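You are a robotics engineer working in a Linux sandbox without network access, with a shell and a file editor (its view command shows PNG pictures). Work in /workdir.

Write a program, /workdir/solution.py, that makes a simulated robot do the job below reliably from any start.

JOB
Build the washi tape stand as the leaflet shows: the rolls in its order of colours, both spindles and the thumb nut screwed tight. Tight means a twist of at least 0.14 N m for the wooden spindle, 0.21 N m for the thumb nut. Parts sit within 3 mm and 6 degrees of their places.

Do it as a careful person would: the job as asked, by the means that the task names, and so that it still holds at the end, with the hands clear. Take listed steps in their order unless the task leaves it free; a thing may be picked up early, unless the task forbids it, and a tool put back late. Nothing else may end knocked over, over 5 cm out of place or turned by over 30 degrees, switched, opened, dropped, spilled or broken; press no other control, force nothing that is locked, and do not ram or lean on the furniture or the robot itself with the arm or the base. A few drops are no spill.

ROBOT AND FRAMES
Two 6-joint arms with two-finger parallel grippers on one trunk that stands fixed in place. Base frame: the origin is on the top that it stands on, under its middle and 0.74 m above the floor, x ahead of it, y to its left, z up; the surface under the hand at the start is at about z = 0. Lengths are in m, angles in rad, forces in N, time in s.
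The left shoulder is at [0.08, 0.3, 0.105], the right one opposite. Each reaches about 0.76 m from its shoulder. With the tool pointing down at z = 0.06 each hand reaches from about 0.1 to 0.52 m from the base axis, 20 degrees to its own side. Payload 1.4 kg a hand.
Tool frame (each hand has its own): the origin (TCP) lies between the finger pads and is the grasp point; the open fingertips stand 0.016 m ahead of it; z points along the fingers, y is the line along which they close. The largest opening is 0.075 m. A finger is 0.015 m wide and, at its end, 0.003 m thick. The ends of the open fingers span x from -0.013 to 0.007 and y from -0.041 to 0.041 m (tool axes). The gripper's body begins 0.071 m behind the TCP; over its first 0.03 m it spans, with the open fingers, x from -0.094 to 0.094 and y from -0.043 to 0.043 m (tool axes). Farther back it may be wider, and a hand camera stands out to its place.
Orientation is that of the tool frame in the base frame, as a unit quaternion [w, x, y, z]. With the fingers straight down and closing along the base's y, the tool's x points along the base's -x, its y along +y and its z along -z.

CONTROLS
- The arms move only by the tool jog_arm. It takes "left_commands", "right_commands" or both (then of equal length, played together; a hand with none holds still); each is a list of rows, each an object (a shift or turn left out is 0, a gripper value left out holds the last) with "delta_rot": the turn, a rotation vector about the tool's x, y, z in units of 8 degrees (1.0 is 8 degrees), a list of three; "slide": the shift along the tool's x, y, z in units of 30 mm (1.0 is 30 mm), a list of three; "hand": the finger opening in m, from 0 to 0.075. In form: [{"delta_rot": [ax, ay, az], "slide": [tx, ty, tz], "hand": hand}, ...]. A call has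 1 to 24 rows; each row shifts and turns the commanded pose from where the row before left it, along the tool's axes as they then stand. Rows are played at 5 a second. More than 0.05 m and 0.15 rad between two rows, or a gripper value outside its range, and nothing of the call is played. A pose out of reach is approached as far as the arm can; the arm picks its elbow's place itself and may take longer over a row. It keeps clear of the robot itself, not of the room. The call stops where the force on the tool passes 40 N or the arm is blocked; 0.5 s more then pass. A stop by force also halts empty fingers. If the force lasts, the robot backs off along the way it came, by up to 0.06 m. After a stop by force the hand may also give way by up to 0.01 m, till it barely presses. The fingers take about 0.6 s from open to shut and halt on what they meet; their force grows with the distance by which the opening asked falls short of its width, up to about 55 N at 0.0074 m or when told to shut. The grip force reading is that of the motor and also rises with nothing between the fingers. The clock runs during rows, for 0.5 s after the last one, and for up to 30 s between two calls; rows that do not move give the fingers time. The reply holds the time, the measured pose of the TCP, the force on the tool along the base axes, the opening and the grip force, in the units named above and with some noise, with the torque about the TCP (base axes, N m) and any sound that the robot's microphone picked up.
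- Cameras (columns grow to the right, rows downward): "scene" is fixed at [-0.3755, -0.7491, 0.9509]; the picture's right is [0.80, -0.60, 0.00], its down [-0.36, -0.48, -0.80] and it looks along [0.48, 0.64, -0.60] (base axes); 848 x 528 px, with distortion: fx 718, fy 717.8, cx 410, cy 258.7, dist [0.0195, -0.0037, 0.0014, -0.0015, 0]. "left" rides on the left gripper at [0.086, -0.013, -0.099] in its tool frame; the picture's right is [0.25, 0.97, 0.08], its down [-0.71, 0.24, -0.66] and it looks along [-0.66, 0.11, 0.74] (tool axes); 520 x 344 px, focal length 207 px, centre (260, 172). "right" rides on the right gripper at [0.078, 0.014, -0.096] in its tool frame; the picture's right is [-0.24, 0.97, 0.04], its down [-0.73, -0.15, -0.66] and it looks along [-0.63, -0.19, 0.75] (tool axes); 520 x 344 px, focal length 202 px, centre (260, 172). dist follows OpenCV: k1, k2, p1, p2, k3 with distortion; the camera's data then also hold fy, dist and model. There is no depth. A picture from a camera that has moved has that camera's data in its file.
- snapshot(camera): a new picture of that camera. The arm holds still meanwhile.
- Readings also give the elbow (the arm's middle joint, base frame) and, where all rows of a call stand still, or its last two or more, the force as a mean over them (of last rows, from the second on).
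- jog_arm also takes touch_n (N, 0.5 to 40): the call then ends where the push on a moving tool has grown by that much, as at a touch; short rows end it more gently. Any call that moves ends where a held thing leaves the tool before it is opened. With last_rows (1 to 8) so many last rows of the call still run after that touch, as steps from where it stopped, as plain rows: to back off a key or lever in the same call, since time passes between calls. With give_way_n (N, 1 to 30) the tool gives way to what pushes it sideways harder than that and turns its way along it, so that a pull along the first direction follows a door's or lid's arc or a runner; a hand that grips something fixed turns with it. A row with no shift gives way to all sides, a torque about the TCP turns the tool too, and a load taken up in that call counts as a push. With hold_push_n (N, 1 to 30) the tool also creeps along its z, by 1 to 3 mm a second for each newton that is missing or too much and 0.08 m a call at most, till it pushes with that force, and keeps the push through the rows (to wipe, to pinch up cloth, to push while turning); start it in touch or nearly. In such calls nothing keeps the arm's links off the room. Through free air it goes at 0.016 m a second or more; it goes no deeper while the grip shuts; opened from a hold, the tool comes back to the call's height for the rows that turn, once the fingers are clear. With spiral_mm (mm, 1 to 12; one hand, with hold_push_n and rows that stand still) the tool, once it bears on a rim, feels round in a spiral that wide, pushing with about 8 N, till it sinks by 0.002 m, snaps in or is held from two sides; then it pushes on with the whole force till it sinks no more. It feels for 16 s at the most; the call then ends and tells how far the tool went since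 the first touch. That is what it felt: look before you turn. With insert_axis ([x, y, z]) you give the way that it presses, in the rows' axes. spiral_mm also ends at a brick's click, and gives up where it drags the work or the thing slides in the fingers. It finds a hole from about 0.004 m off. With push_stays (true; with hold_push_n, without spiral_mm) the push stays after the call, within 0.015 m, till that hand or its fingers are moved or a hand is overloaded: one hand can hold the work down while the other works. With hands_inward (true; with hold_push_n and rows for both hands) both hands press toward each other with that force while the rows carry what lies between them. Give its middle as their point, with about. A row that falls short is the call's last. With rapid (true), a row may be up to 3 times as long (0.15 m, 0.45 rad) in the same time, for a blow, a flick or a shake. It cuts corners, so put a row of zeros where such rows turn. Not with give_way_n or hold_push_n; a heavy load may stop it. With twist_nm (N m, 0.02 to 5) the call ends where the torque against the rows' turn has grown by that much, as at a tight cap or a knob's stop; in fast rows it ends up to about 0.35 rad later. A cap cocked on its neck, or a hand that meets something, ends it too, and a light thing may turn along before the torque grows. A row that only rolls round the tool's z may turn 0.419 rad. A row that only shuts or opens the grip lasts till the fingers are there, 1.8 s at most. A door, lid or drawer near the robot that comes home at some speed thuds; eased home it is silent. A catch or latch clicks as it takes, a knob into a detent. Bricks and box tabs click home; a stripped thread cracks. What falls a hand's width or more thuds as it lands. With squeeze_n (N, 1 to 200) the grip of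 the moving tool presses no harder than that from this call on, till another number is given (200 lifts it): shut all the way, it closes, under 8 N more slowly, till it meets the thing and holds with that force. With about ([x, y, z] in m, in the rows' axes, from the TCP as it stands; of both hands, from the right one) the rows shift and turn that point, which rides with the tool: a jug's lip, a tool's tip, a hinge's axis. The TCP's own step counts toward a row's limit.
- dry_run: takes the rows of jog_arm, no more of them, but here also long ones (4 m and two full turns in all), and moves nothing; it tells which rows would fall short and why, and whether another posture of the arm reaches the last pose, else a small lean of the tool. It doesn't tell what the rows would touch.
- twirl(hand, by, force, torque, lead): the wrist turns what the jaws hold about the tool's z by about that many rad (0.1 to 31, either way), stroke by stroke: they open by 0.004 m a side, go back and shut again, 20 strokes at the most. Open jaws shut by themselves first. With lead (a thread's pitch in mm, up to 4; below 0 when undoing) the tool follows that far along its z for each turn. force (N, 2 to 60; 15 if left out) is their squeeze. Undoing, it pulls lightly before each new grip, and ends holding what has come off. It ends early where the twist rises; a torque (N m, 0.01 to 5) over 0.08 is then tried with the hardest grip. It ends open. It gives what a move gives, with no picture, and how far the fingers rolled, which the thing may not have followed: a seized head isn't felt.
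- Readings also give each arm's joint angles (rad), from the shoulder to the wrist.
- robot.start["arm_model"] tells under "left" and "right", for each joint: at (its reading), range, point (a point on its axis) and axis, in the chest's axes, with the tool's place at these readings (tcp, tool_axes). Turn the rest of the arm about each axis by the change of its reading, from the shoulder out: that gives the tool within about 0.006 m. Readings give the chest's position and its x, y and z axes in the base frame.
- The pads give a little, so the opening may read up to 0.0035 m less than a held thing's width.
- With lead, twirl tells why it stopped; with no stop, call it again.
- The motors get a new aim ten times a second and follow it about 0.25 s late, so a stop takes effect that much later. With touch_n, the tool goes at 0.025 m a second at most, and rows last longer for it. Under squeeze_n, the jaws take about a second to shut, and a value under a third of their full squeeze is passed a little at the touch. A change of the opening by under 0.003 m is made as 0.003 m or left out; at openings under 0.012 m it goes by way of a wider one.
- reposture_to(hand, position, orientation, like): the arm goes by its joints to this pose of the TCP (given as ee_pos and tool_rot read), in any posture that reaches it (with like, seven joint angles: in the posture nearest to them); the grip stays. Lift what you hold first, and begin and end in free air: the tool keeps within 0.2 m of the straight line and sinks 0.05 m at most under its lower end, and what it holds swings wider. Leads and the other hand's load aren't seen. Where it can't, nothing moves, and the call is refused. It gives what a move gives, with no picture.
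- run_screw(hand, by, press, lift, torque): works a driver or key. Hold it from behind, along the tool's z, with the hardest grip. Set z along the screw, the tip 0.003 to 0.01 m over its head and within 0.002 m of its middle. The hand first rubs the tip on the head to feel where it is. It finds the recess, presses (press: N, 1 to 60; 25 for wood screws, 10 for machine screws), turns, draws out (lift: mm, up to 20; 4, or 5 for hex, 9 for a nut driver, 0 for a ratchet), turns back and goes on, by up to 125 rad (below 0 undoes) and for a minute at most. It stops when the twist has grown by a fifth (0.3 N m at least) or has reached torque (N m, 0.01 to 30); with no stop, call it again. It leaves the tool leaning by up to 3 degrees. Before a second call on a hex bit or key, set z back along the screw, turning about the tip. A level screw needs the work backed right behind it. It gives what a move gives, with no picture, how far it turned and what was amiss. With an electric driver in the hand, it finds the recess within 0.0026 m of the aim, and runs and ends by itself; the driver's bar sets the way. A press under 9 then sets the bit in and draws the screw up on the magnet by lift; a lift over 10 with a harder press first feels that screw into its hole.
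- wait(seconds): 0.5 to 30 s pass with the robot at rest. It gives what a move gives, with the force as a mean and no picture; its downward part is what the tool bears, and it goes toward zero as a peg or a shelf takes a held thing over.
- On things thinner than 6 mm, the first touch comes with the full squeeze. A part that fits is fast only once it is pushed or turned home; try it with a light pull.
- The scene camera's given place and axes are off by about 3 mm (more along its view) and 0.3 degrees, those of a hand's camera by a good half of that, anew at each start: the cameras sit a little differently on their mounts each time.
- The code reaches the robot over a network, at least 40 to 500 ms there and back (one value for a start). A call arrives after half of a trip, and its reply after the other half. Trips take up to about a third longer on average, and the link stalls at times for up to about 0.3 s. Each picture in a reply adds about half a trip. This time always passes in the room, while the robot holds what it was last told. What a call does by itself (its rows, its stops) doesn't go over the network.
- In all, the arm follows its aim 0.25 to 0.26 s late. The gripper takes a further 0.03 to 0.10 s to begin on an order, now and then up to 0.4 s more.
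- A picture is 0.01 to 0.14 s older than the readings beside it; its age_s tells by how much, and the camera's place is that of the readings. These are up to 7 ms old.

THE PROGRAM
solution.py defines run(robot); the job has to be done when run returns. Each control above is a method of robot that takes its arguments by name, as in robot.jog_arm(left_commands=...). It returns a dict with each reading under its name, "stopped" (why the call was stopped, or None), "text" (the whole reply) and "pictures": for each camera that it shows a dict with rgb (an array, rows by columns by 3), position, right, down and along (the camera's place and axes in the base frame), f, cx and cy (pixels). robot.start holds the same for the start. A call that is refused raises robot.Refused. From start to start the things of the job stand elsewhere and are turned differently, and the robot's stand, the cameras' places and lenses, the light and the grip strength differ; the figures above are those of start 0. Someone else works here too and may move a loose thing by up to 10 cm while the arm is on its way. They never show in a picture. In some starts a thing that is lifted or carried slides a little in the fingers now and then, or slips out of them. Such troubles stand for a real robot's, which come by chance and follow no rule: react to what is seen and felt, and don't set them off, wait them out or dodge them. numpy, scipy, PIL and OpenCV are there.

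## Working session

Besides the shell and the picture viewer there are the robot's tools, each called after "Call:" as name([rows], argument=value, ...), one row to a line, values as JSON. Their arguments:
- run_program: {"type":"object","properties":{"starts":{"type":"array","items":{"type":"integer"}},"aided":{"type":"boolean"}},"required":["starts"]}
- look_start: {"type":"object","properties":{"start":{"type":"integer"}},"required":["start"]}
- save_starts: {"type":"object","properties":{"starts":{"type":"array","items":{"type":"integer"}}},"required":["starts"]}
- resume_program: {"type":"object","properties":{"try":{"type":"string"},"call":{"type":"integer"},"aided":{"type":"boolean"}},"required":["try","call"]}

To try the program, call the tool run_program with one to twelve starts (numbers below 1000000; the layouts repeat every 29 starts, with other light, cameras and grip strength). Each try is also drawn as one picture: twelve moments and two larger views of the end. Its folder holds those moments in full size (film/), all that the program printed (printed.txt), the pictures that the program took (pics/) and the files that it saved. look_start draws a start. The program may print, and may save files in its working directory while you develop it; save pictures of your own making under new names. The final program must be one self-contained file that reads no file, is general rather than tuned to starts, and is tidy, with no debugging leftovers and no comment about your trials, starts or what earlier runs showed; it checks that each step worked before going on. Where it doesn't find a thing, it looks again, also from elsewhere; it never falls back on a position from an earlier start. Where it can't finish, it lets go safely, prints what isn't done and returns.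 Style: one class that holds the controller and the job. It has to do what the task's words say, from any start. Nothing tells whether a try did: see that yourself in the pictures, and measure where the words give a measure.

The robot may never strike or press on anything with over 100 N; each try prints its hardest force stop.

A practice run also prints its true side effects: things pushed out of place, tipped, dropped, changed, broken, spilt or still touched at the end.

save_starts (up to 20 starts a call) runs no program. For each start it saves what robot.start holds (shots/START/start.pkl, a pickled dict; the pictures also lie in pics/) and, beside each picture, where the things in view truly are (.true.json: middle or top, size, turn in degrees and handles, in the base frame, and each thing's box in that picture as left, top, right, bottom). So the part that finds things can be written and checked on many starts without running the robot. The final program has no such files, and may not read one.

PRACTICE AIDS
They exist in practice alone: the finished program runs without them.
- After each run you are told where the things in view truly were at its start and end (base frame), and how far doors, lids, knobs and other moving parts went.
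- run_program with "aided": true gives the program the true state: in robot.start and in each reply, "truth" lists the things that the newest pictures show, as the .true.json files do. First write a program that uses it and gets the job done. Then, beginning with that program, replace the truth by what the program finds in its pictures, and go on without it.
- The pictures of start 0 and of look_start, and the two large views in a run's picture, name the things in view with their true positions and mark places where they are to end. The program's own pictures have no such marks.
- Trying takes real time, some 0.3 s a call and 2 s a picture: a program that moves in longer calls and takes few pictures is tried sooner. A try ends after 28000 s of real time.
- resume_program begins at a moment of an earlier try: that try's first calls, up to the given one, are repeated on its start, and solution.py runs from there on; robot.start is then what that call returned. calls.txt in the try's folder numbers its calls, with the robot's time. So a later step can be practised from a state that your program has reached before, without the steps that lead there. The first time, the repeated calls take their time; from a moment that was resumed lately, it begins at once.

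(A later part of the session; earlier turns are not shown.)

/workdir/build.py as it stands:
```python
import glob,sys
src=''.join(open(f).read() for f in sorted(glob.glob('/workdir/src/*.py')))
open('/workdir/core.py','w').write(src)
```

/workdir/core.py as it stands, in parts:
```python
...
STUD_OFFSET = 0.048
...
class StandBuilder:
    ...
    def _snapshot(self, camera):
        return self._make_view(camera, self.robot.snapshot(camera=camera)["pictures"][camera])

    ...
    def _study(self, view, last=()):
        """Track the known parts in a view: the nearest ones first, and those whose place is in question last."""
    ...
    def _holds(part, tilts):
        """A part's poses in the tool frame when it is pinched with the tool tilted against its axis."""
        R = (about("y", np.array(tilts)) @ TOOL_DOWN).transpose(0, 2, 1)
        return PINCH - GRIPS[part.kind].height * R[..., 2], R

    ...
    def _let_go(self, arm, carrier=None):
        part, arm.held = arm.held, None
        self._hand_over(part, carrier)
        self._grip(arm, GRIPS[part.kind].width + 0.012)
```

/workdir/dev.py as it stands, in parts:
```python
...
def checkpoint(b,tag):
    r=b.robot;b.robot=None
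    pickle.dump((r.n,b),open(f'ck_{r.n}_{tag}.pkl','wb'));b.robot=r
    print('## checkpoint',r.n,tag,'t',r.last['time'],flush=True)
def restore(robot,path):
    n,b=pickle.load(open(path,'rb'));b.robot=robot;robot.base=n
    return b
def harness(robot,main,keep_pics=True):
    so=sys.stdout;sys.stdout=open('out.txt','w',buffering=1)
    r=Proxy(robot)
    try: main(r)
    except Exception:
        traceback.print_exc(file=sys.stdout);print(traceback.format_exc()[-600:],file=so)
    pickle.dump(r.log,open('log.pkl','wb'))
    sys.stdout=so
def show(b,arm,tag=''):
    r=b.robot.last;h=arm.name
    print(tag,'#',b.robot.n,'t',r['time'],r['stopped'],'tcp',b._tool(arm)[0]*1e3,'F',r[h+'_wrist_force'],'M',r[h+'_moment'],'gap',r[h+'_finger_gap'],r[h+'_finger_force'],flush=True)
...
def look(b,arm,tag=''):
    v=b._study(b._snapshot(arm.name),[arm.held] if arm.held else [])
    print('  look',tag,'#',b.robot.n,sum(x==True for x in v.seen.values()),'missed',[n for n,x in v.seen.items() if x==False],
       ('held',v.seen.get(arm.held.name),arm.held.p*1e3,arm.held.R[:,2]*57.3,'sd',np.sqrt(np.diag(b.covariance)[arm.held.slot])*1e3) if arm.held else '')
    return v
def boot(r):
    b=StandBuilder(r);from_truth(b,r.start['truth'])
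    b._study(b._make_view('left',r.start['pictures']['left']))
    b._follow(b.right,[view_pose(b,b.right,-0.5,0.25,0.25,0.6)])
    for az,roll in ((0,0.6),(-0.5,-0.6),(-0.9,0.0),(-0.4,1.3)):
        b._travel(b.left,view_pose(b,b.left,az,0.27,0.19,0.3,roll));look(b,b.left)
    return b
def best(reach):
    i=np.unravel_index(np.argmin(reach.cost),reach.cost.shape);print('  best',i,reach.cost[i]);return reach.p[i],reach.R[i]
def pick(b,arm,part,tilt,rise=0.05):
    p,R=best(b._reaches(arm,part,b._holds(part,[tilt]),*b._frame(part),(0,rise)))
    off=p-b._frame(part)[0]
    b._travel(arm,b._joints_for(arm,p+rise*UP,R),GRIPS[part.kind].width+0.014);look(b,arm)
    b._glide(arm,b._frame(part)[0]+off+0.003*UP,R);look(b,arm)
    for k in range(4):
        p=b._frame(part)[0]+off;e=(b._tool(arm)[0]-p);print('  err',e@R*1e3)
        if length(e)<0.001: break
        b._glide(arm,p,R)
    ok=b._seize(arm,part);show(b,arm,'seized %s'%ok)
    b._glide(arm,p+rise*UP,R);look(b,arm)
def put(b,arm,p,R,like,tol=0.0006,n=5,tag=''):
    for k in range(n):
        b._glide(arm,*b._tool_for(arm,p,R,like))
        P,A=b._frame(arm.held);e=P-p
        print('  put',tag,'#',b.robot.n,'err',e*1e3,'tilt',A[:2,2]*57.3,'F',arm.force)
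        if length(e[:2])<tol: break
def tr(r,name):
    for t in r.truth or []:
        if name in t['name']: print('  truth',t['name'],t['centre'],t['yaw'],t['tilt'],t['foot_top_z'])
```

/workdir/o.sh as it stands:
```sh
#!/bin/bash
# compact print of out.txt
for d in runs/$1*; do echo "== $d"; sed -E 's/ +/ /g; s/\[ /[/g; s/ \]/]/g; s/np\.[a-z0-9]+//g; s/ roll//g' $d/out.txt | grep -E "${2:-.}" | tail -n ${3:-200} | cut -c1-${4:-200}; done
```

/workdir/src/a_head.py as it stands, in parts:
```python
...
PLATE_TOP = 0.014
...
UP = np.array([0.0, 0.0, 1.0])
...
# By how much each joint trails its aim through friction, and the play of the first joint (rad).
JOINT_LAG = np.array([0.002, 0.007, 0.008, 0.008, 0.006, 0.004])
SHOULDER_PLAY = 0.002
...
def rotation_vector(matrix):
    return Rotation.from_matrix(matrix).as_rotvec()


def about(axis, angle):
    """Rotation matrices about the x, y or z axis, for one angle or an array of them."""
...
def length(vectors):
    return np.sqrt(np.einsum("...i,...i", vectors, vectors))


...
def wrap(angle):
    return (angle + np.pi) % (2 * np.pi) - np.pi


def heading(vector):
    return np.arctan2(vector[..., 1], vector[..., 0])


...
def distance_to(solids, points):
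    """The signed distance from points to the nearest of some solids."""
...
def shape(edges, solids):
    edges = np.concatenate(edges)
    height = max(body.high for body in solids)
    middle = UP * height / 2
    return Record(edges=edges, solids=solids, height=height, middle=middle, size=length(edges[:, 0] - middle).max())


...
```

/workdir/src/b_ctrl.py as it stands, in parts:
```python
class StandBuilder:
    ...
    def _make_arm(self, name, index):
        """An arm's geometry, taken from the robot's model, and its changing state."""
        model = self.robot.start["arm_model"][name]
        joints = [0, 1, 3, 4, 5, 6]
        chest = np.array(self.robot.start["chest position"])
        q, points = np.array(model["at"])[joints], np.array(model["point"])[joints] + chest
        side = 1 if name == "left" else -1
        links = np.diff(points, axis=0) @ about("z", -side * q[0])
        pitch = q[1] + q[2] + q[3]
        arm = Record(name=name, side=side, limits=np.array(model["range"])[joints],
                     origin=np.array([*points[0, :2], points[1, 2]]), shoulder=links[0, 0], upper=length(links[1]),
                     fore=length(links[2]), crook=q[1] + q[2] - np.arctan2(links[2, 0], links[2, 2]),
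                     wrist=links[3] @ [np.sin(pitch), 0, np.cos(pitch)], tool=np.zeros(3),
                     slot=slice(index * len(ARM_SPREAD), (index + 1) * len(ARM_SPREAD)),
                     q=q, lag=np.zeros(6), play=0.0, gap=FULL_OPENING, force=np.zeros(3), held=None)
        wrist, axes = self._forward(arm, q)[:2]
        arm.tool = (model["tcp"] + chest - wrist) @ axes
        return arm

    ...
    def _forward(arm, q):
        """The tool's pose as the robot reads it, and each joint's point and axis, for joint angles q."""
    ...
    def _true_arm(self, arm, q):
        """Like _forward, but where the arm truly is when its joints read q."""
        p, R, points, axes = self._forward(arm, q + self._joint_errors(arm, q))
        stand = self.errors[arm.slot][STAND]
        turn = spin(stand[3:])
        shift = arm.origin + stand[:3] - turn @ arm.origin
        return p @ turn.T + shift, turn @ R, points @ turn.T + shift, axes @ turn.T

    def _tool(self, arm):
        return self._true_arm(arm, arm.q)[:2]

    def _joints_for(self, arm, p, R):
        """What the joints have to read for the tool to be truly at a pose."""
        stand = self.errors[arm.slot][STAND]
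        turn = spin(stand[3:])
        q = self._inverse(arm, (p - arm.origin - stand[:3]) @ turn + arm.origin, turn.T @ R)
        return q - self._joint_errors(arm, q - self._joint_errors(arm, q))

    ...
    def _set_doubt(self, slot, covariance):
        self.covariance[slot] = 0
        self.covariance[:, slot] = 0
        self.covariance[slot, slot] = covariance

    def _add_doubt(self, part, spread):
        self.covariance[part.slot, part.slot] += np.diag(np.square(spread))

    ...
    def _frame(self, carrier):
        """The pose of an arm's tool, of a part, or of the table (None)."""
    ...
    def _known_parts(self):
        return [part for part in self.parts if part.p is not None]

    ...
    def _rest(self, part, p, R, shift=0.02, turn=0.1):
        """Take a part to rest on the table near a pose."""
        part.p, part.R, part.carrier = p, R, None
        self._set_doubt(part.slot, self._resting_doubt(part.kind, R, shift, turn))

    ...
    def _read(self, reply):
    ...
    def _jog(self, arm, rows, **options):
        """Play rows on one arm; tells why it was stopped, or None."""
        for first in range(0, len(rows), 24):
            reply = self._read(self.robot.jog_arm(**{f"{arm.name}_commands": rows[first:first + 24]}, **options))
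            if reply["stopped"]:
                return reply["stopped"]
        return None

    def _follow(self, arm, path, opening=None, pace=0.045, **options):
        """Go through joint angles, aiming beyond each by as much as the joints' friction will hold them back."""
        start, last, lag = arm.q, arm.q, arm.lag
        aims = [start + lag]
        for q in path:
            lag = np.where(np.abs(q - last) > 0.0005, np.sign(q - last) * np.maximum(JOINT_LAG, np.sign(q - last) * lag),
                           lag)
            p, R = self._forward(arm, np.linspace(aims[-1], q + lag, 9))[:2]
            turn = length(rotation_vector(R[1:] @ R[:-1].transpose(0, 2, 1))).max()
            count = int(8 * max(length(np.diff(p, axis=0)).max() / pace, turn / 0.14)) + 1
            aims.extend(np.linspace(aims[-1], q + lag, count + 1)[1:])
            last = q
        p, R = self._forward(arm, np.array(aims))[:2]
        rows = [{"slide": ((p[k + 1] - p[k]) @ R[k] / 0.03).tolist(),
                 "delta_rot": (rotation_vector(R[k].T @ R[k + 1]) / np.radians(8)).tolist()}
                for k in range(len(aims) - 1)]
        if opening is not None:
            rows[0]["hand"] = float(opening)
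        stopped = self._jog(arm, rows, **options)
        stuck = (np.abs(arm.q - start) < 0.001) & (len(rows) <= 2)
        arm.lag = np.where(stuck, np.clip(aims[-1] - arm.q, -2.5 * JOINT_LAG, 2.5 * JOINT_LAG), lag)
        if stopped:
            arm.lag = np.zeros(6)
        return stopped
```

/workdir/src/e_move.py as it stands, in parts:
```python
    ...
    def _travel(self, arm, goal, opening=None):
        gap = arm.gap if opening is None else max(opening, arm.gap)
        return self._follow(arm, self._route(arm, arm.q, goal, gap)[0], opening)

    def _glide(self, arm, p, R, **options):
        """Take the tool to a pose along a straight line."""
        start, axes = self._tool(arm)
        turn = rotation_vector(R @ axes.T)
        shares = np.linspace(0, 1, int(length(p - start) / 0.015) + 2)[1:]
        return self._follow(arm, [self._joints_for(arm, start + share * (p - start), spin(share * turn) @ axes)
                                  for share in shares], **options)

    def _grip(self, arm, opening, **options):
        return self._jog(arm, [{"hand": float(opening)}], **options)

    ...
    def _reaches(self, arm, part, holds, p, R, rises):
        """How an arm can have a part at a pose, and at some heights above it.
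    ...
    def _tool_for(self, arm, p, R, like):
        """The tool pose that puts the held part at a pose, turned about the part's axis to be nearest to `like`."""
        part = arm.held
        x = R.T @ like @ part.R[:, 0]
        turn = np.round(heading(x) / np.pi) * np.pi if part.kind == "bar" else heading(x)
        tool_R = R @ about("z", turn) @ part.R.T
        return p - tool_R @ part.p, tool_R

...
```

```bash
cd /workdir && python3 - <<'EOF'
s=open('src/a_head.py').read()
s=s.replace("JOINT_LAG = np.array([0.002, 0.007, 0.008, 0.008, 0.006, 0.004])","JOINT_LAG = np.array([0.004, 0.008, 0.01, 0.009, 0.007, 0.007])")
open('src/a_head.py','w').write(s)
s=open('src/b_ctrl.py').read()
s=s.replace("q=q, lag=np.zeros(6), play=0.0,","q=q, aim=None, moves=np.zeros(6), lag=JOINT_LAG, play=0.0,")
i=s.index("    def _follow(")
s=s[:i]+'''    def _follow(self, arm, path, opening=None, pace=0.045, free=True, **options):
        """Go through joint angles, aiming beyond each by as much as the joints' friction will hold them back.

        The rows are steps from the last aim, which is kept track of. Moves through `free` air refine it and the friction.
        """
        last = arm.q
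        aims = [arm.q if arm.aim is None else arm.aim]
        for q in path:
            sense = np.sign(q - last) * (np.abs(q - last) > 0.0008)
            aim = np.clip(q + sense * arm.lag, *arm.limits.T)
            p, R = self._forward(arm, np.linspace(aims[-1], aim, 9))[:2]
            turn = length(rotation_vector(R[1:] @ R[:-1].transpose(0, 2, 1))).max()
            count = int(8 * max(length(np.diff(p, axis=0)).max() / pace, turn / 0.14)) + 1
            aims.extend(np.linspace(aims[-1], aim, count + 1)[1:])
            last = q
        p, R = self._forward(arm, np.array(aims))[:2]
        rows = [{"slide": ((p[k + 1] - p[k]) @ R[k] / 0.03).tolist(),
                 "delta_rot": (rotation_vector(R[k].T @ R[k + 1]) / np.radians(8)).tolist()}
                for k in range(len(aims) - 1)]
        if opening is not None:
            rows[0]["hand"] = float(opening)
        stopped = self._jog(arm, rows, **options)
        arm.aim = aims[-1]
        if stopped:
            arm.aim, arm.moves = None, np.zeros(6)
        elif free:
            miss = np.clip(arm.q - last, -0.03, 0.03) * np.abs(sense)
            arm.moves += np.abs(sense)
            arm.aim = arm.aim + miss * np.maximum(1 / (arm.moves + 0.5), 0.2)
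            arm.lag = np.clip(arm.lag - 0.06 * sense * miss * (arm.moves > 2), 0.4 * JOINT_LAG, 2 * JOINT_LAG)
        return stopped

'''
open('src/b_ctrl.py','w').write(s)
s=open('src/e_move.py').read()
s=s.replace('''    def _grip(self''','''    def _nudge(self, arm, point, shift, tolerance=(0.0003, 0.0008, 0.0003), **options):
        """Shift a point that rides with the tool a little, sideways, up and outward each by one joint alone.

        Every move has some scatter, but a joint that need not move stays put by its friction. Tells whether any had to.
        """
        points, axes = self._true_arm(arm, arm.q)[2:]
        joints = [0, 1, 3]
        effects = np.cross(axes, point - points)[joints]
        turns = np.linalg.solve(effects.T, shift)
        q = arm.q.copy()
        q[joints] += turns * (np.abs(turns) * length(effects) > tolerance)
        if (q == arm.q).all():
            return False
        self._follow(arm, [q], **options)
        return True

    def _grip(self''')
open('src/e_move.py','w').write(s)
s=open('dev.py').read()
s=s.replace('''        p=b._frame(part)[0]+off;e=(b._tool(arm)[0]-p);print('  err',e@R*1e3)
        if length(e)<0.001: break
        b._glide(arm,p,R)
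''','''        p=b._frame(part)[0]+off;e=(b._tool(arm)[0]-p);print('  err',e@R*1e3)
        if not b._nudge(arm,b._tool(arm)[0],-e,0.0007): break
''')
s+='''
def settle(b,arm,goal,n=8):
    for k in range(n):
        P=b._frame(arm.held)[0]
        if not b._nudge(arm,P,goal-P): break
    return k
'''
open('dev.py','w').write(s)
EOF
python3 build.py
cat > solution.py <<'EOF'
import sys; sys.path.insert(0,'/workdir')
from dev import *
def main(r):
    b=boot(r);arm=b.left;part=b.tube
    pick(b,arm,b.tube,-0.25)
    seat=lambda x,z,y=0:b._frame(b.base)[0]+[x,y,z]
    p,R=best(b._reaches(arm,part,(part.p[None],part.R[None]),seat(0,PLATE_TOP+0.005),np.eye(3),(0,0.092)))
    b._travel(arm,b._joints_for(arm,p+0.092*UP,R));look(b,arm)
    def where(): return (b._frame(part)[0]-seat(0,0))*1e3
    offs=[(0,0)]+[(rr*np.cos(a),rr*np.sin(a)) for rr,n in((0.001,6),(0.002,8)) for a in np.arange(n)*2*np.pi/n]
    for i,(x,y) in enumerate(offs):
        b._glide(arm,*b._tool_for(arm,seat(x,0.1045,y),np.eye(3),R))
        if i==0: look(b,arm)
        k=settle(b,arm,seat(x,0.1045,y));w=where();P=b._frame(part)[0]
        b._nudge(arm,P,UP*(0.097-P[2]),(1,0,1),free=False);w1=where();f1=arm.force
        w2=None
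        if w1[2]<99.5:
            b._glide(arm,*b._tool_for(arm,seat(w1[0]/1e3,0.085,w1[1]/1e3),np.eye(3),R),free=False);w2=where(),arm.force
        print(i,'n',k,w,'->',w1,f1,w2)
    print(arm.lag*1e3)
def run(robot): harness(robot,main)
EOF
```

```text
(no output)
```

Call:
run_program(starts=[6,8], aided=true)

```text
start 6: the program ran to its end; ended at 130 s after 137 calls; force stops 0; side effects: washi tube is still touched; picture: runs/011_start6/film.png
truly, at the start (base frame, m): iron stand base middle [0.236, 0.112, 0.048], turned -91.0 degrees; brass tube middle [0.187, -0.014, 0.03], turned -79.0 degrees; red dotty washi roll middle [0.164, 0.362, 0.005], turned -72.0 degrees; orange dotty washi roll middle [0.219, -0.184, 0.005], turned -80.0 degrees; yellow dotty washi roll middle [0.244, -0.087, 0.005], turned -172.0 degrees; green dotty washi roll middle [0.245, 0.266, 0.005], turned -98.0 degrees; teal dotty washi roll middle [0.145, 0.238, 0.005], turned -108.0 degrees; blue dotty washi roll middle [0.31, -0.042, 0.005], turned 39.0 degrees; purple dotty washi roll middle [0.012, -0.122, 0.005], turned 144.0 degrees; pink dotty washi roll middle [0.309, 0.038, 0.005], turned -112.0 degrees; keeper bar middle [0.319, 0.3, 0.003], turned 100.0 degrees; wooden spindle middle [0.145, 0.033, 0.012], turned -82.0 degrees; wooden spindle middle [0.376, -0.104, 0.012], turned -146.0 degrees; thumb nut middle [0.013, 0.132, 0.005], turned 14.0 degrees; brass press cap middle [0.376, -0.262, 0.004], turned 52.0 degrees; brass press cap middle [0.329, -0.194, 0.004], turned 122.0 degrees
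truly, at the end (base frame, m): iron stand base middle [0.236, 0.112, 0.048], turned -91.0 degrees; brass tube middle [0.236, 0.112, 0.117], turned -61.0 degrees; red dotty washi roll middle [0.164, 0.362, 0.005], turned -72.0 degrees; orange dotty washi roll middle [0.219, -0.184, 0.005], turned -80.0 degrees; yellow dotty washi roll middle [0.244, -0.087, 0.005], turned -172.0 degrees; green dotty washi roll middle [0.245, 0.266, 0.005], turned -98.0 degrees; teal dotty washi roll middle [0.145, 0.238, 0.005], turned -108.0 degrees; blue dotty washi roll middle [0.31, -0.042, 0.005], turned 39.0 degrees; purple dotty washi roll middle [0.012, -0.122, 0.005], turned 144.0 degrees; pink dotty washi roll middle [0.309, 0.038, 0.005], turned -112.0 degrees; keeper bar middle [0.319, 0.3, 0.003], turned 100.0 degrees; wooden spindle middle [0.145, 0.033, 0.012], turned -82.0 degrees; wooden spindle middle [0.376, -0.104, 0.012], turned -146.0 degrees; thumb nut middle [0.013, 0.132, 0.005], turned 14.0 degrees; plaque back middle [0.272, -0.448, 0.025], turned -87.0 degrees; starry backing board middle [0.393, -0.443, 0.013], turned -113.0 degrees

start 8: the program ran to its end; ended at 115 s after 133 calls; force stops 0; side effects: washi tube is still touched; picture: runs/011_start8/film.png
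truly, at the start (base frame, m): iron stand base middle [0.33, 0.302, 0.045], turned -80.0 degrees; brass tube middle [0.241, 0.16, 0.026], turned -116.0 degrees; red dotty washi roll middle [0.325, 0.02, 0.002], turned 93.0 degrees; orange dotty washi roll middle [0.118, 0.511, 0.002], turned -73.0 degrees; yellow dotty washi roll middle [0.337, 0.536, 0.002], turned 77.0 degrees; green dotty washi roll middle [0.11, -0.01, 0.002], turned 49.0 degrees; teal dotty washi roll middle [0.311, 0.484, 0.002], turned 54.0 degrees; blue dotty washi roll middle [0.423, 0.344, 0.002], turned 10.0 degrees; purple dotty washi roll middle [0.421, 0.061, 0.002], turned -132.0 degrees; pink dotty washi roll middle [0.206, 0.126, 0.002], turned 142.0 degrees; keeper bar middle [0.141, 0.371, -0.001], turned 86.0 degrees; wooden spindle middle [0.336, 0.149, 0.008], turned 21.0 degrees; wooden spindle middle [0.449, 0.243, 0.008], turned -85.0 degrees; thumb nut middle [0.181, 0.201, 0.001], turned -179.0 degrees; starry backing board middle [0.381, -0.246, 0.01], turned -94.0 degrees; shaker plaque leaflet middle [0.571, -0.3, 0.127], turned -94.0 degrees
truly, at the end (base frame, m): iron stand base middle [0.33, 0.302, 0.045], turned -80.0 degrees; brass tube middle [0.329, 0.3, 0.128], turned -76.0 degrees; red dotty washi roll middle [0.325, 0.02, 0.002], turned 93.0 degrees; orange dotty washi roll middle [0.118, 0.511, 0.002], turned -73.0 degrees; yellow dotty washi roll middle [0.337, 0.536, 0.002], turned 77.0 degrees; green dotty washi roll middle [0.11, -0.01, 0.002], turned 49.0 degrees; teal dotty washi roll middle [0.311, 0.484, 0.002], turned 54.0 degrees; blue dotty washi roll middle [0.423, 0.344, 0.002], turned 10.0 degrees; purple dotty washi roll middle [0.421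, 0.061, 0.002], turned -132.0 degrees; pink dotty washi roll middle [0.206, 0.126, 0.002], turned 142.0 degrees; keeper bar middle [0.141, 0.371, -0.001], turned 86.0 degrees; wooden spindle middle [0.336, 0.149, 0.008], turned 21.0 degrees; wooden spindle middle [0.449, 0.243, 0.008], turned -85.0 degrees; thumb nut middle [0.181, 0.201, 0.001], turned -179.0 degrees; clear pane middle [0.276, -0.444, 0.01], turned -94.0 degrees; thick spacer frame middle [0.186, -0.437, 0.013], turned -94.0 degrees
```

```bash
cd /workdir && ./o.sh 011 . 25
```

```text
== runs/011_start6
 err [-1.26 1.38 -2.94]
 err [0.49 -0.66 1.3]
 err [0.38 -0.77 0.97]
 err [0.68 -0.5 1.22]
seized True # 18 t 23.8 None tcp [185.17 -10.92 47.39] F [-0.6, -0.2, 0.5] M [0.0, 0.04, 0.0] gap 0.0132 27.9
 look # 20 6 missed [] ('held', True, array([7.54, 0.14, 46.52]), array([-14.02, 0.04, -55.56]), 'sd', array([0.57, 0.3 , 1.8 , 12.54, 6.59, 48.26]))
 best ((0), (20)) 0.5947208195239957
 look # 22 8 missed [] ('held', True, array([7.75, 0.15, 46.77]), array([-14.42, 0.16, -55.45]), 'sd', array([0.55, 0.29, 1.77, 12.51, 6.1 , 47.9]))
 look # 24 8 missed [] ('held', True, array([7.85, 0.13, 46.78]), array([-14.66, 0.23, -55.39]), 'sd', array([0.54, 0.29, 1.76, 12.47, 5.64, 47.49]))
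0 n 7 [-0.15 -0.45 103.9] -> [0.08 0.72 95.56] [0. 0.2 -0.4] (array([0.34, -0.13, 84.33]), array([1.4, -1.6, -0.4]))
1 n 2 [0.69 -0.07 103.89] -> [0.34 0.26 97.11] [0. 0.6 -0.7] (array([0.34, -0.44, 92.97]), array([0.1, -1.3, 5.9]))
2 n 5 [0.58 0.87 103.73] -> [0.72 1. 97.47] [0.8 0.4 0.5] (array([0.85, -0.56, 92.82]), array([-0.1, -1.2, 4.8]))
3 n 4 [-0.47 0.54 103.77] -> [-0.47 0.47 97.32] [0.1 0.4 -0.5] (array([0.96, -0.52, 92.49]), array([0.6, -0.4, 6.]))
4 n 6 [-1.32 0.09 105.03] -> [-0.64 -0.02 94.91] [-1. 0.6 -1.8] (array([0.5 , -0.66, 92.25]), array([0.4, 0.6, 5.3]))
5 n 0 [-0.15 -0.88 103.85] -> [0.45 -0.32 97.23] [1.1 -0.8 0.] (array([0.16, -0.58, 85.37]), array([1.8, -2.4, 0.7]))
6 n 7 [-0.32 -0.79 104.63] -> [-0.23 -0.76 96.66] [-0.9 1.2 0.2] (array([-0.62, -1.07, 91.88]), array([0.8, -1.5, 2.9]))
7 n 2 [1.7 0.08 104.91] -> [1.11 0.15 95.41] [0.1 0.5 -0.8] (array([1.2 , -0.35, 85.29]), array([1.4, -1.5, 0.3]))
8 n 4 [1.28 1.28 103.79] -> [1.38 1.26 97.01] [0. 0.2 -0.6] (array([1.17, -0.16, 85.81]), array([2. , -2.1, 1.3]))
9 n 1 [0.05 1.67 104.55] -> [0.53 1.15 96.42] [-1.2 -1. -0.7] (array([1.6 , -0.39, 91.67]), array([0.7, 0.1, 3.6]))
10 n 7 [-1.21 1.3 104.31] -> [-0.81 1.73 100.45] [-1.4 2. 2.7] None
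11 n 7 [-1.74 0.05 104.88] -> [-1.63 0.24 100.62] [-0.5 1.3 2.2] None
12 n 7 [-1.57 -1.01 104.67] -> [-1.58 -0.66 100.35] [-2.5 1.5 1.7] None
13 n 2 [0.11 -2.3 104.39] -> [0.58 -2.26 100.07] [-1.3 1.5 1.7] None
14 n 7 [1.21 -1.28 104.96] -> [1.24 -0.6 97.7] [-1.1 0.9 -1.3] (array([1.37, -0.54, 85.51]), array([1.9, -1.9, 0.8]))
[4.59 10.46 10.27 7.66 6.49 6.97]
== runs/011_start8
 look # 13 6 missed ['purple'] 
 err [-0.31 -0.45 -3.32]
 err [0.65 -0.86 0.83]
 err [0.24 -0.31 0.17]
seized True # 16 t 20.5 None tcp [238.23 162.06 48.03] F [-1.0, 0.1, 0.8] M [0.0, 0.0, 0.02] gap 0.0133 26.8
 look # 18 7 missed ['red', 'purple'] ('held', True, array([7.79, 0.18, 47.5]), array([-14.31, -0.1 , -55.49]), 'sd', array([0.5 , 0.29, 1.63, 12.69, 7.02, 48.09]))
 best ((0), (19)) 0.582115405177456
 look # 20 8 missed [] ('held', True, array([7.91, 0.24, 47.75]), array([-14.54, -0.13, -55.43]), 'sd', array([0.45, 0.28, 1.57, 12.44, 6.19, 47.27]))
 look # 22 8 missed [] ('held', True, array([7.96, 0.26, 48.14]), array([-14.74, -0.11, -55.37]), 'sd', array([0.44, 0.27, 1.55, 12.24, 5.79, 46.2]))
0 n 7 [0.04 0.01 104.64] -> [-0.37 -0.23 95.93] [0.1 0.8 0.2] (array([-0.19, -0.6 , 84.67]), array([1.7, 0.6, 1.2]))
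1 n 1 [1.08 -0.07 105.15] -> [0.5 -0.14 94.93] [-0.6 -0.2 -0.7] (array([0.71, -0.58, 84.27]), array([1. , -0.1, 1.]))
2 n 1 [0.29 0.65 104.56] -> [-0. 0.52 95.77] [-1.6 0.5 -0.8] (array([-0.18, 0.12, 84.86]), array([2.4, -0.6, 0.1]))
3 n 3 [-0.62 0.64 103.86] -> [-0.62 0.78 96.37] [-1.5 -0.5 -1.3] (array([-0.21, 0.98, 85.13]), array([2.5, -0.5, 0.2]))
4 n 7 [-1.72 -0.14 105.03] -> [-1.71 -0.41 98.71] [-2.4 1.8 2.8] (array([-2.11, -0.16, 98.44]), array([-1.7, -1.1, 8.6]))
5 n 4 [-0.3 -0.59 104.6] -> [-0.39 -0.31 96.54] [-0.6 0. -0.8] (array([0.56, -0.88, 89.99]), array([2. , -0.9, 3.3]))
6 n 3 [0.57 -1.06 104.5] -> [-0.72 -1.18 95.24] [-1.5 0.5 -0.4] (array([0.76, -0.53, 89.64]), array([1.3, 1. , 4.5]))
7 n 5 [2. -0.05 104.63] -> [0.72 -0.11 95.08] [-0.4 -0.4 -0.1] (array([-0.19, -0.42, 84.77]), array([3. , -0.3, 0.3]))
8 n 4 [1.21 1.36 104.78] -> [0.52 0.79 95.52] [0. 0.1 -1.4] (array([-0.19, -0.02, 84.31]), array([1.6, 0.5, 0.1]))
9 n 5 [-0.2 1.73 104.74] -> [-0.18 1.22 95.67] [-1.2 0.1 -1.8] (array([0.42, 1.02, 89.45]), array([1.6, 0.6, 2.7]))
10 n 7 [-1.38 1.33 104.06] -> [-1.97 0.7 97.77] [-1.9 1. 2.1] (array([-1.83, 0.37, 97.4]), array([-1. , 0.3, 7.4]))
11 n 3 [-2.21 0.13 104.47] -> [-2.48 0. 97.69] [-2.3 0.4 -0.3] (array([-2.26, -0.29, 97.5]), array([0.4, 0.6, 7.4]))
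12 n 7 [-1.76 -1.28 104.49] -> [-2.25 -1.64 97.52] [-2.5 0.3 2.8] (array([-2.01, -1.97, 97.14]), array([0. , -0.9, 7.4]))
13 n 4 [0.28 -1.87 103.99] -> [0.29 -2.33 97.48] [-1.5 0.3 1.] (array([0.46, -2.3 , 97.43]), array([-0.1, -0.5, 7.4]))
14 n 4 [1.29 -1.32 104.64] -> [1.29 -1.79 97.65] [-1. 1.2 1.8] (array([1.58, -1.95, 97.]), array([0.1, 0.4, 8.1]))
[3.81 9.45 10.89 8.52 7.33 6.42]
```

```bash
cd /workdir && cat >> dev.py <<'EOF'
def spots(b,n=8):
    G=np.mgrid[0.16:0.40:0.02,-0.06:0.42:0.02].reshape(2,-1).T;G=np.c_[G,np.full(len(G),0.007)]
    d=np.min([distance_to(p.shape.solids,(G-b._frame(p)[0])@b._frame(p)[1]) for p in b._known_parts() if p.carrier is None],0)
    out=[]
    for i in np.argsort(-d):
        if d[i]>0.03 and all(length(G[i]-o)>0.05 for o in out): out.append(G[i])
    return [o*[1,1,0] for o in out[:n]]
def stand_up(b,arm,r):
    tilts=np.radians([-65,-60,-55,-50,-45,45,50,55,60,65]);opts=[]
    for part in b.spindles:
        holds=b._holds(part,tilts);pk=b._reaches(arm,part,holds,*b._frame(part),(0,0.035))
        for s in spots(b):
            c=pk.cost.min(1)+b._reaches(arm,part,holds,s,np.eye(3),(0,0.035)).cost.min(1)
            opts.append((c.min(),len(opts),part,tilts[c.argmin()],s))
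    c,_,part,tilt,s=min(opts);print('stand up',c,part.name,np.degrees(tilt),s)
    pick(b,arm,part,tilt,0.035)
    p,R=best(b._reaches(arm,part,(part.p[None],part.R[None]),s,np.eye(3),(0,0.035)))
    b._travel(arm,b._joints_for(arm,p+0.02*UP,R));look(b,arm)
    put(b,arm,s+0.004*UP,np.eye(3),R,n=1);look(b,arm);tr(r,'spindle')
    b._glide(arm,*b._tool_for(arm,s-0.002*UP,np.eye(3),R),free=False);print(b._frame(part)[0]*1e3,arm.force)
    b._let_go(arm);b._glide(arm,b._tool(arm)[0]-0.02*R[:,2]+0.035*UP,R)
    b._rest(part,part.p*[1,1,0],np.eye(3),0.002);look(b,arm);tr(r,'spindle');print(part.p*1e3)
    return part
EOF
cat > solution.py <<'EOF'
import sys; sys.path.insert(0,'/workdir')
from dev import *
def main(r):
    b=boot(r);arm=b.left
    part=stand_up(b,arm,r)
    pick(b,arm,part,0.0,0.04)
    seat=lambda z:b._frame(b.base)[0]+b._frame(b.base)[1]@[STUD_OFFSET,0,z]
    p,R=best(b._reaches(arm,part,(part.p[None],part.R[None]),seat(PLATE_TOP),np.eye(3),(0,0.03)))
    b._travel(arm,b._joints_for(arm,p+0.03*UP,R));look(b,arm)
    def where(): return (b._frame(part)[0]-seat(0))*1e3
    b._glide(arm,*b._tool_for(arm,seat(0.029),np.eye(3),R));look(b,arm);tr(r,'spindle')
    k=settle(b,arm,seat(0.028));print(k,where())
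    checkpoint(b,'above')
    for z in (0.024,0.02,0.016):
        P=b._frame(part)[0];b._nudge(arm,P,seat(z)-P,(1,0,0.0006),free=False);print(z,where(),arm.force);look(b,arm);tr(r,'spindle')
    checkpoint(b,'on')
    for k in range(3):
        rep=b._read(r.twirl(hand='left',by=6.28,lead=1.5,torque=0.2));show(b,arm,'twirl');print([l for l in rep['text'].split('\n') if not l.startswith(('left_','right_','chest'))]);b._snapshot('left');tr(r,'spindle');tr(r,'base')
def run(robot): harness(robot,main)
EOF
```

```text
(no output)
```

Call:
run_program(starts=[4], aided=true)

```text
start 4: the program ran to its end; ended at 248 s after 56 calls; force stops 0; side effects: washi spindle1 is still touched; picture: runs/012_start4/film.png
truly, at the start (base frame, m): iron stand base middle [0.347, 0.172, 0.049], turned -94.0 degrees; brass tube middle [0.218, 0.248, 0.031], turned -50.0 degrees; red dotty washi roll middle [0.166, 0.341, 0.006], turned 44.0 degrees; orange dotty washi roll middle [0.468, 0.283, 0.006], turned 30.0 degrees; yellow dotty washi roll middle [0.427, 0.11, 0.006], turned 102.0 degrees; green dotty washi roll middle [0.436, 0.201, 0.006], turned -41.0 degrees; teal dotty washi roll middle [0.224, 0.362, 0.006], turned 131.0 degrees; blue dotty washi roll middle [0.255, 0.008, 0.006], turned 159.0 degrees; purple dotty washi roll middle [0.306, -0.057, 0.006], turned -53.0 degrees; pink dotty washi roll middle [0.159, 0.459, 0.006], turned 9.0 degrees; keeper bar middle [0.345, 0.379, 0.004], turned -171.0 degrees; wooden spindle middle [0.144, 0.23, 0.013], turned -158.0 degrees; wooden spindle middle [0.198, 0.111, 0.013], turned 101.0 degrees; thumb nut middle [0.153, 0.03, 0.006], turned 22.0 degrees; starry backing board middle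 [0.366, -0.355, 0.014], turned -97.0 degrees; brass press cap middle [0.334, -0.24, 0.005], turned 100.0 degrees
truly, at the end (base frame, m): iron stand base middle [0.347, 0.172, 0.049], turned -94.0 degrees; brass tube middle [0.218, 0.248, 0.031], turned -50.0 degrees; red dotty washi roll middle [0.166, 0.341, 0.006], turned 44.0 degrees; orange dotty washi roll middle [0.468, 0.283, 0.006], turned 30.0 degrees; yellow dotty washi roll middle [0.427, 0.11, 0.006], turned 102.0 degrees; green dotty washi roll middle [0.436, 0.201, 0.006], turned -41.0 degrees; teal dotty washi roll middle [0.224, 0.362, 0.006], turned 131.0 degrees; blue dotty washi roll middle [0.255, 0.008, 0.006], turned 159.0 degrees; purple dotty washi roll middle [0.306, -0.057, 0.006], turned -53.0 degrees; pink dotty washi roll middle [0.159, 0.459, 0.006], turned 9.0 degrees; keeper bar middle [0.345, 0.379, 0.004], turned -171.0 degrees; wooden spindle middle [0.144, 0.23, 0.013], turned -158.0 degrees; wooden spindle middle [0.344, 0.124, 0.057], turned -5.0 degrees; thumb nut middle [0.153, 0.03, 0.006], turned 22.0 degrees; washi stand leaflet middle [0.605, 0.114, 0.131], turned -95.0 degrees; starry backing board middle [0.366, -0.355, 0.014], turned -97.0 degrees
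```

```bash
cd /workdir && ./o.sh 012 | grep -v "0.144, 0.23"
```

```text
== runs/012_start4
 look # 3 6 missed [] 
 look # 5 6 missed ['thumb nut', 'purple'] 
 look # 7 7 missed [] 
 look # 9 9 missed ['brass tube'] 
stand up 3.3079549067548664 spindle 2 59.99999999999999 [0.26 0.2 0.]
 best ((0), (12)) 0.9974127464156599
 look # 11 3 missed ['thumb nut', 'base', 'purple'] 
 look # 13 2 missed ['thumb nut', 'base', 'blue', 'purple'] 
 err [-0.26 -0.61 -2.39]
 err [0.44 -0.48 0.14]
seized True # 15 t 21.5 None tcp [193.97 128.82 21.06] F [0.4, -0.4, 0.6] M [0.04, 0.02, -0.01] gap 0.027 26.2
 look # 17 2 missed ['thumb nut', 'base'] ('held', True, array([-45.69, 0.04, 32.84]), array([49.94, 0.15, -28.1]), 'sd', array([0.56, 0.32, 1.3 , 42.64, 5.42, 23.68]))
 best ((0), (3)) 2.3469260913957597
 look # 19 9 missed ['pink', 'spindle 2'] ('held', False, array([-45.59, -0.03, 33.75]), array([49.96, 0.18, -28.05]), 'sd', array([0.53, 0.31, 0.59, 42.63, 5.39, 23.67]))
 put # 20 err [-0.27 1.22 -0.04] tilt [-0.11 -0.03] F [1.1 -0.2 -0.4]
 look # 21 10 missed ['pink'] ('held', True, array([-45.63, -0.25, 33.94]), array([49.99, 0.35, -28.]), 'sd', array([0.51, 0.29, 0.55, 42.23, 4.7 , 23.54]))
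 truth wooden spindle [0.259, 0.202, 0.04] -135.0 0 [0.004, 0.077]
[260.21 199.08 0.16] [-0.4 1.9 3.3]
 look # 25 10 missed ['pink'] 
 truth wooden spindle [0.26, 0.2, 0.035] -135.0 0 [-0.001, 0.072]
[259.71 199.71 -0.06]
 best ((0), (19)) 0.28385916296465985
 look # 27 7 missed [] 
 look # 29 6 missed [] 
 err [0.91 -0.28 -3.35]
 err [0.84 -0.53 0.76]
 err [0.22 0.17 0.24]
seized True # 32 t 41.9 None tcp [259.86 200.44 58.73] F [0.4, -0.9, 0.7] M [0.02, -0.02, 0.04] gap 0.027 25.9
 look # 34 8 missed [] ('held', True, array([-0.32, 0.11, 58.33]), array([-0.22, 0.52, -57.3]), 'sd', array([0.4 , 0.24, 0.56, 2.92, 4.56, 47.61]))
 best ((0), (1)) 0.28368471942292006
 look # 36 8 missed [] ('held', True, array([-0.49, -0.1 , 58.54]), array([-0.34, 0.69, -57.29]), 'sd', array([0.37, 0.23, 0.53, 2.42, 4.04, 46.77]))
 look # 38 7 missed [] ('held', True, array([-0.44, -0.26, 58.66]), array([-0.47, 0.77, -57.29]), 'sd', array([0.36, 0.22, 0.51, 2.19, 3.73, 46.04]))
 truth wooden spindle [0.342, 0.124, 0.066] -120.0 1 [0.029, 0.103]
6 [-0.12 0.37 27.31]
## checkpoint 44 above t 51.8
0.024 [1.92 -0.87 25.51] [0.5 0.4 -0.4]
 look # 46 6 missed ['thumb nut'] ('held', True, array([-0.44, -0.34, 58.79]), array([-0.52, 0.77, -57.29]), 'sd', array([0.35, 0.22, 0.5 , 2.06, 3.49, 45.49]))
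 truth wooden spindle [0.345, 0.123, 0.064] -120.0 1 [0.027, 0.101]
0.02 [-0.92 0.61 20.61] [-1.2 0.1 -0.1]
 look # 48 6 missed ['thumb nut'] ('held', True, array([-0.55, -0.42, 58.84]), array([-0.5 , 0.85, -57.29]), 'sd', array([0.34, 0.21, 0.49, 1.93, 3.32, 44.96]))
 truth wooden spindle [0.344, 0.124, 0.059] -120.0 0 [0.023, 0.096]
0.016 [0.88 -0.16 20.2] [-1.2 1.3 2.7]
 look # 50 6 missed ['thumb nut'] ('held', True, array([-0.58, -0.49, 58.9]), array([-0.5 , 0.88, -57.29]), 'sd', array([0.33, 0.21, 0.48, 1.86, 3.19, 44.48]))
 truth wooden spindle [0.344, 0.124, 0.059] -120.0 0 [0.023, 0.096]
## checkpoint 50 on t 55.2
twirl # 51 t 122.2 None tcp [348.77 121.57 85.81] F [1.0, -0.6, 1.2] M [0.0, 0.03, 0.03] gap 0.075 0.0
['time: 122.2', 'fingersed: 6.283', 'strokes: 3']
 truth wooden spindle [0.344, 0.124, 0.058] -111.0 0 [0.022, 0.095]
 truth iron stand base [0.347, 0.172, 0.049] -94.0 0 [-0.001, 0.1]
twirl # 53 t 174.7 None tcp [347.48 123.07 92.43] F [0.0, -0.2, -0.3] M [-0.01, 0.01, 0.0] gap 0.0748 0.1
['time: 174.7', 'fingersed: 6.283', 'strokes: 3']
 truth wooden spindle [0.344, 0.124, 0.057] -107.0 0 [0.021, 0.094]
 truth iron stand base [0.347, 0.172, 0.049] -94.0 0 [-0.001, 0.1]
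twirl # 55 t 247.8 the grip shut on nothing tcp [344.62 124.42 100.95] F [0.5, 0.6, 0.7] M [0.01, 0.01, 0.01] gap 0.0068 24.7
['time: 247.8', 'fingersed: 4.538', 'strokes: 2', 'stopped: the grip shut on nothing']
 truth wooden spindle [0.344, 0.124, 0.057] -5.0 0 [0.02, 0.093]
 truth iron stand base [0.347, 0.172, 0.049] -94.0 0 [-0.001, 0.1]
```

```bash
cd /workdir && cat >> dev.py <<'EOF'
def stroke_plan(b,arm,part):
    tilts=np.array([0,-0.12,0.12,-0.25,0.25,-0.4,0.4]);holds=b._holds(part,tilts)
    reach=b._reaches(arm,part,holds,b._frame(part)[0],np.eye(3),(0,))
    opts=[]
    for t,ok in enumerate(np.isfinite(reach.cost)):
        for first in range(24):
            n=np.argmin(np.r_[np.roll(ok,-first),False]);opts.append((n-8*abs(tilts[t]),n,first,t))
    _,n,first,t=max(opts);print('stroke',n,first,tilts[t])
    return holds[0][t],holds[1][t],np.radians(15*(first+n-1)),np.radians(15*first)
def arc(b,arm,P,hp,hR,a0,a1,step=0.13):
    R=about('z',np.linspace(a0,a1,int(abs(a1-a0)/step)+2)[1:])@hR.T
    return list(b._joints_for(arm,P-R@hp,R))
EOF
cat > solution.py <<'EOF'
import sys,glob; sys.path.insert(0,'/workdir')
from dev import *
def main(r):
    b=restore(r,glob.glob(f'/workdir/runs/012_start4/ck_*on.pkl')[0]);arm=b.left;part=arm.held;b._read(r.start)
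    seat=lambda z:b._frame(b.base)[0]+b._frame(b.base)[1]@[STUD_OFFSET,0,z]
    hp,hR,a0,a1=stroke_plan(b,arm,part)
    def ang(): return (a0+a1)/2+wrap(heading((b._tool(arm)[1]@hR)[:,0])-(a0+a1)/2)
    def T(): 
        t=[t for t in r.truth if 'spindle' in t['name'] and t['tilt']<45]+[t for t in r.truth if 'base' in t['name']]
        return [(x['centre'],x['yaw']) for x in t]
    b._follow(arm,arc(b,arm,seat(0.02),hp,hR,ang(),a1),free=False);show(b,arm,'first')
    b._let_go(arm,b.base);part.p=np.array([STUD_OFFSET,0,0.023]);part.R=np.eye(3);b._set_doubt(part.slot,np.diag(np.square([1e-4,1e-4,0.001,1e-3,1e-3,1e-3])))
    for k in range(21):
        b._add_doubt(part,[0,0,0.0006,0,0,0]);v=b._study(b._snapshot('left'));print(k,'z',round(part.p[2]*1e3,1),v.seen.get(part.name),T())
        P=b._frame(part)[0]
        b._follow(arm,arc(b,arm,P,hp,hR,ang(),a0));e0=(b._tool(arm)[0]+b._tool(arm)[1]@hp-P)*1e3
        b._grip(arm,0,squeeze_n=10)
        if k>11: checkpoint(b,'s%d'%k)
        st=b._follow(arm,arc(b,arm,P,hp,hR,a0,a1),free=False,twist_nm=0.15)
        print('   t',r.last['time'],st,'short %.3f'%(ang()-a1),e0,(b._tool(arm)[0]+b._tool(arm)[1]@hp-P)*1e3,arm.force,r.last['left_moment'],arm.gap,r.last['left_finger_force'])
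        b._grip(arm,0.04)
def run(robot): harness(robot,main)
EOF
```

```text
(no output)
```

Call:
resume_program(try="012_start4", call=50, aided=true)

```text
start 4: the program ran to its end; ended at 350 s after 130 calls; force stops 0; side effects: none; picture: runs/013_start4/film.png
truly, at the start (base frame, m): iron stand base middle [0.347, 0.172, 0.049], turned -94.0 degrees; brass tube middle [0.218, 0.248, 0.031], turned -50.0 degrees; red dotty washi roll middle [0.166, 0.341, 0.006], turned 44.0 degrees; orange dotty washi roll middle [0.468, 0.283, 0.006], turned 30.0 degrees; yellow dotty washi roll middle [0.427, 0.11, 0.006], turned 102.0 degrees; green dotty washi roll middle [0.436, 0.201, 0.006], turned -41.0 degrees; teal dotty washi roll middle [0.224, 0.362, 0.006], turned 131.0 degrees; blue dotty washi roll middle [0.255, 0.008, 0.006], turned 159.0 degrees; purple dotty washi roll middle [0.306, -0.057, 0.006], turned -53.0 degrees; pink dotty washi roll middle [0.159, 0.459, 0.006], turned 9.0 degrees; keeper bar middle [0.345, 0.379, 0.004], turned -171.0 degrees; wooden spindle middle [0.144, 0.23, 0.013], turned -158.0 degrees; wooden spindle middle [0.198, 0.111, 0.013], turned 101.0 degrees; thumb nut middle [0.153, 0.03, 0.006], turned 22.0 degrees; starry backing board middle [0.366, -0.355, 0.014], turned -97.0 degrees; brass press cap middle [0.334, -0.24, 0.005], turned 100.0 degrees
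truly, at the end (base frame, m): iron stand base middle [0.346, 0.178, 0.049], turned -92.0 degrees; brass tube middle [0.218, 0.248, 0.031], turned -50.0 degrees; red dotty washi roll middle [0.166, 0.341, 0.006], turned 44.0 degrees; yellow dotty washi roll middle [0.427, 0.11, 0.006], turned 102.0 degrees; green dotty washi roll middle [0.436, 0.201, 0.006], turned -41.0 degrees; teal dotty washi roll middle [0.224, 0.362, 0.006], turned 131.0 degrees; blue dotty washi roll middle [0.255, 0.008, 0.006], turned 159.0 degrees; purple dotty washi roll middle [0.306, -0.057, 0.006], turned -53.0 degrees; pink dotty washi roll middle [0.159, 0.459, 0.006], turned 9.0 degrees; keeper bar middle [0.345, 0.379, 0.004], turned -171.0 degrees; wooden spindle middle [0.144, 0.23, 0.013], turned -158.0 degrees; wooden spindle middle [0.344, 0.13, 0.053], turned -109.0 degrees; thumb nut middle [0.153, 0.03, 0.006], turned 22.0 degrees; starry backing board middle [0.366, -0.355, 0.014], turned -97.0 degrees; washi stand leaflet middle [0.605, 0.114, 0.131], turned -95.0 degrees; clear pane middle [0.252, -0.548, 0.014], turned -97.0 degrees
```

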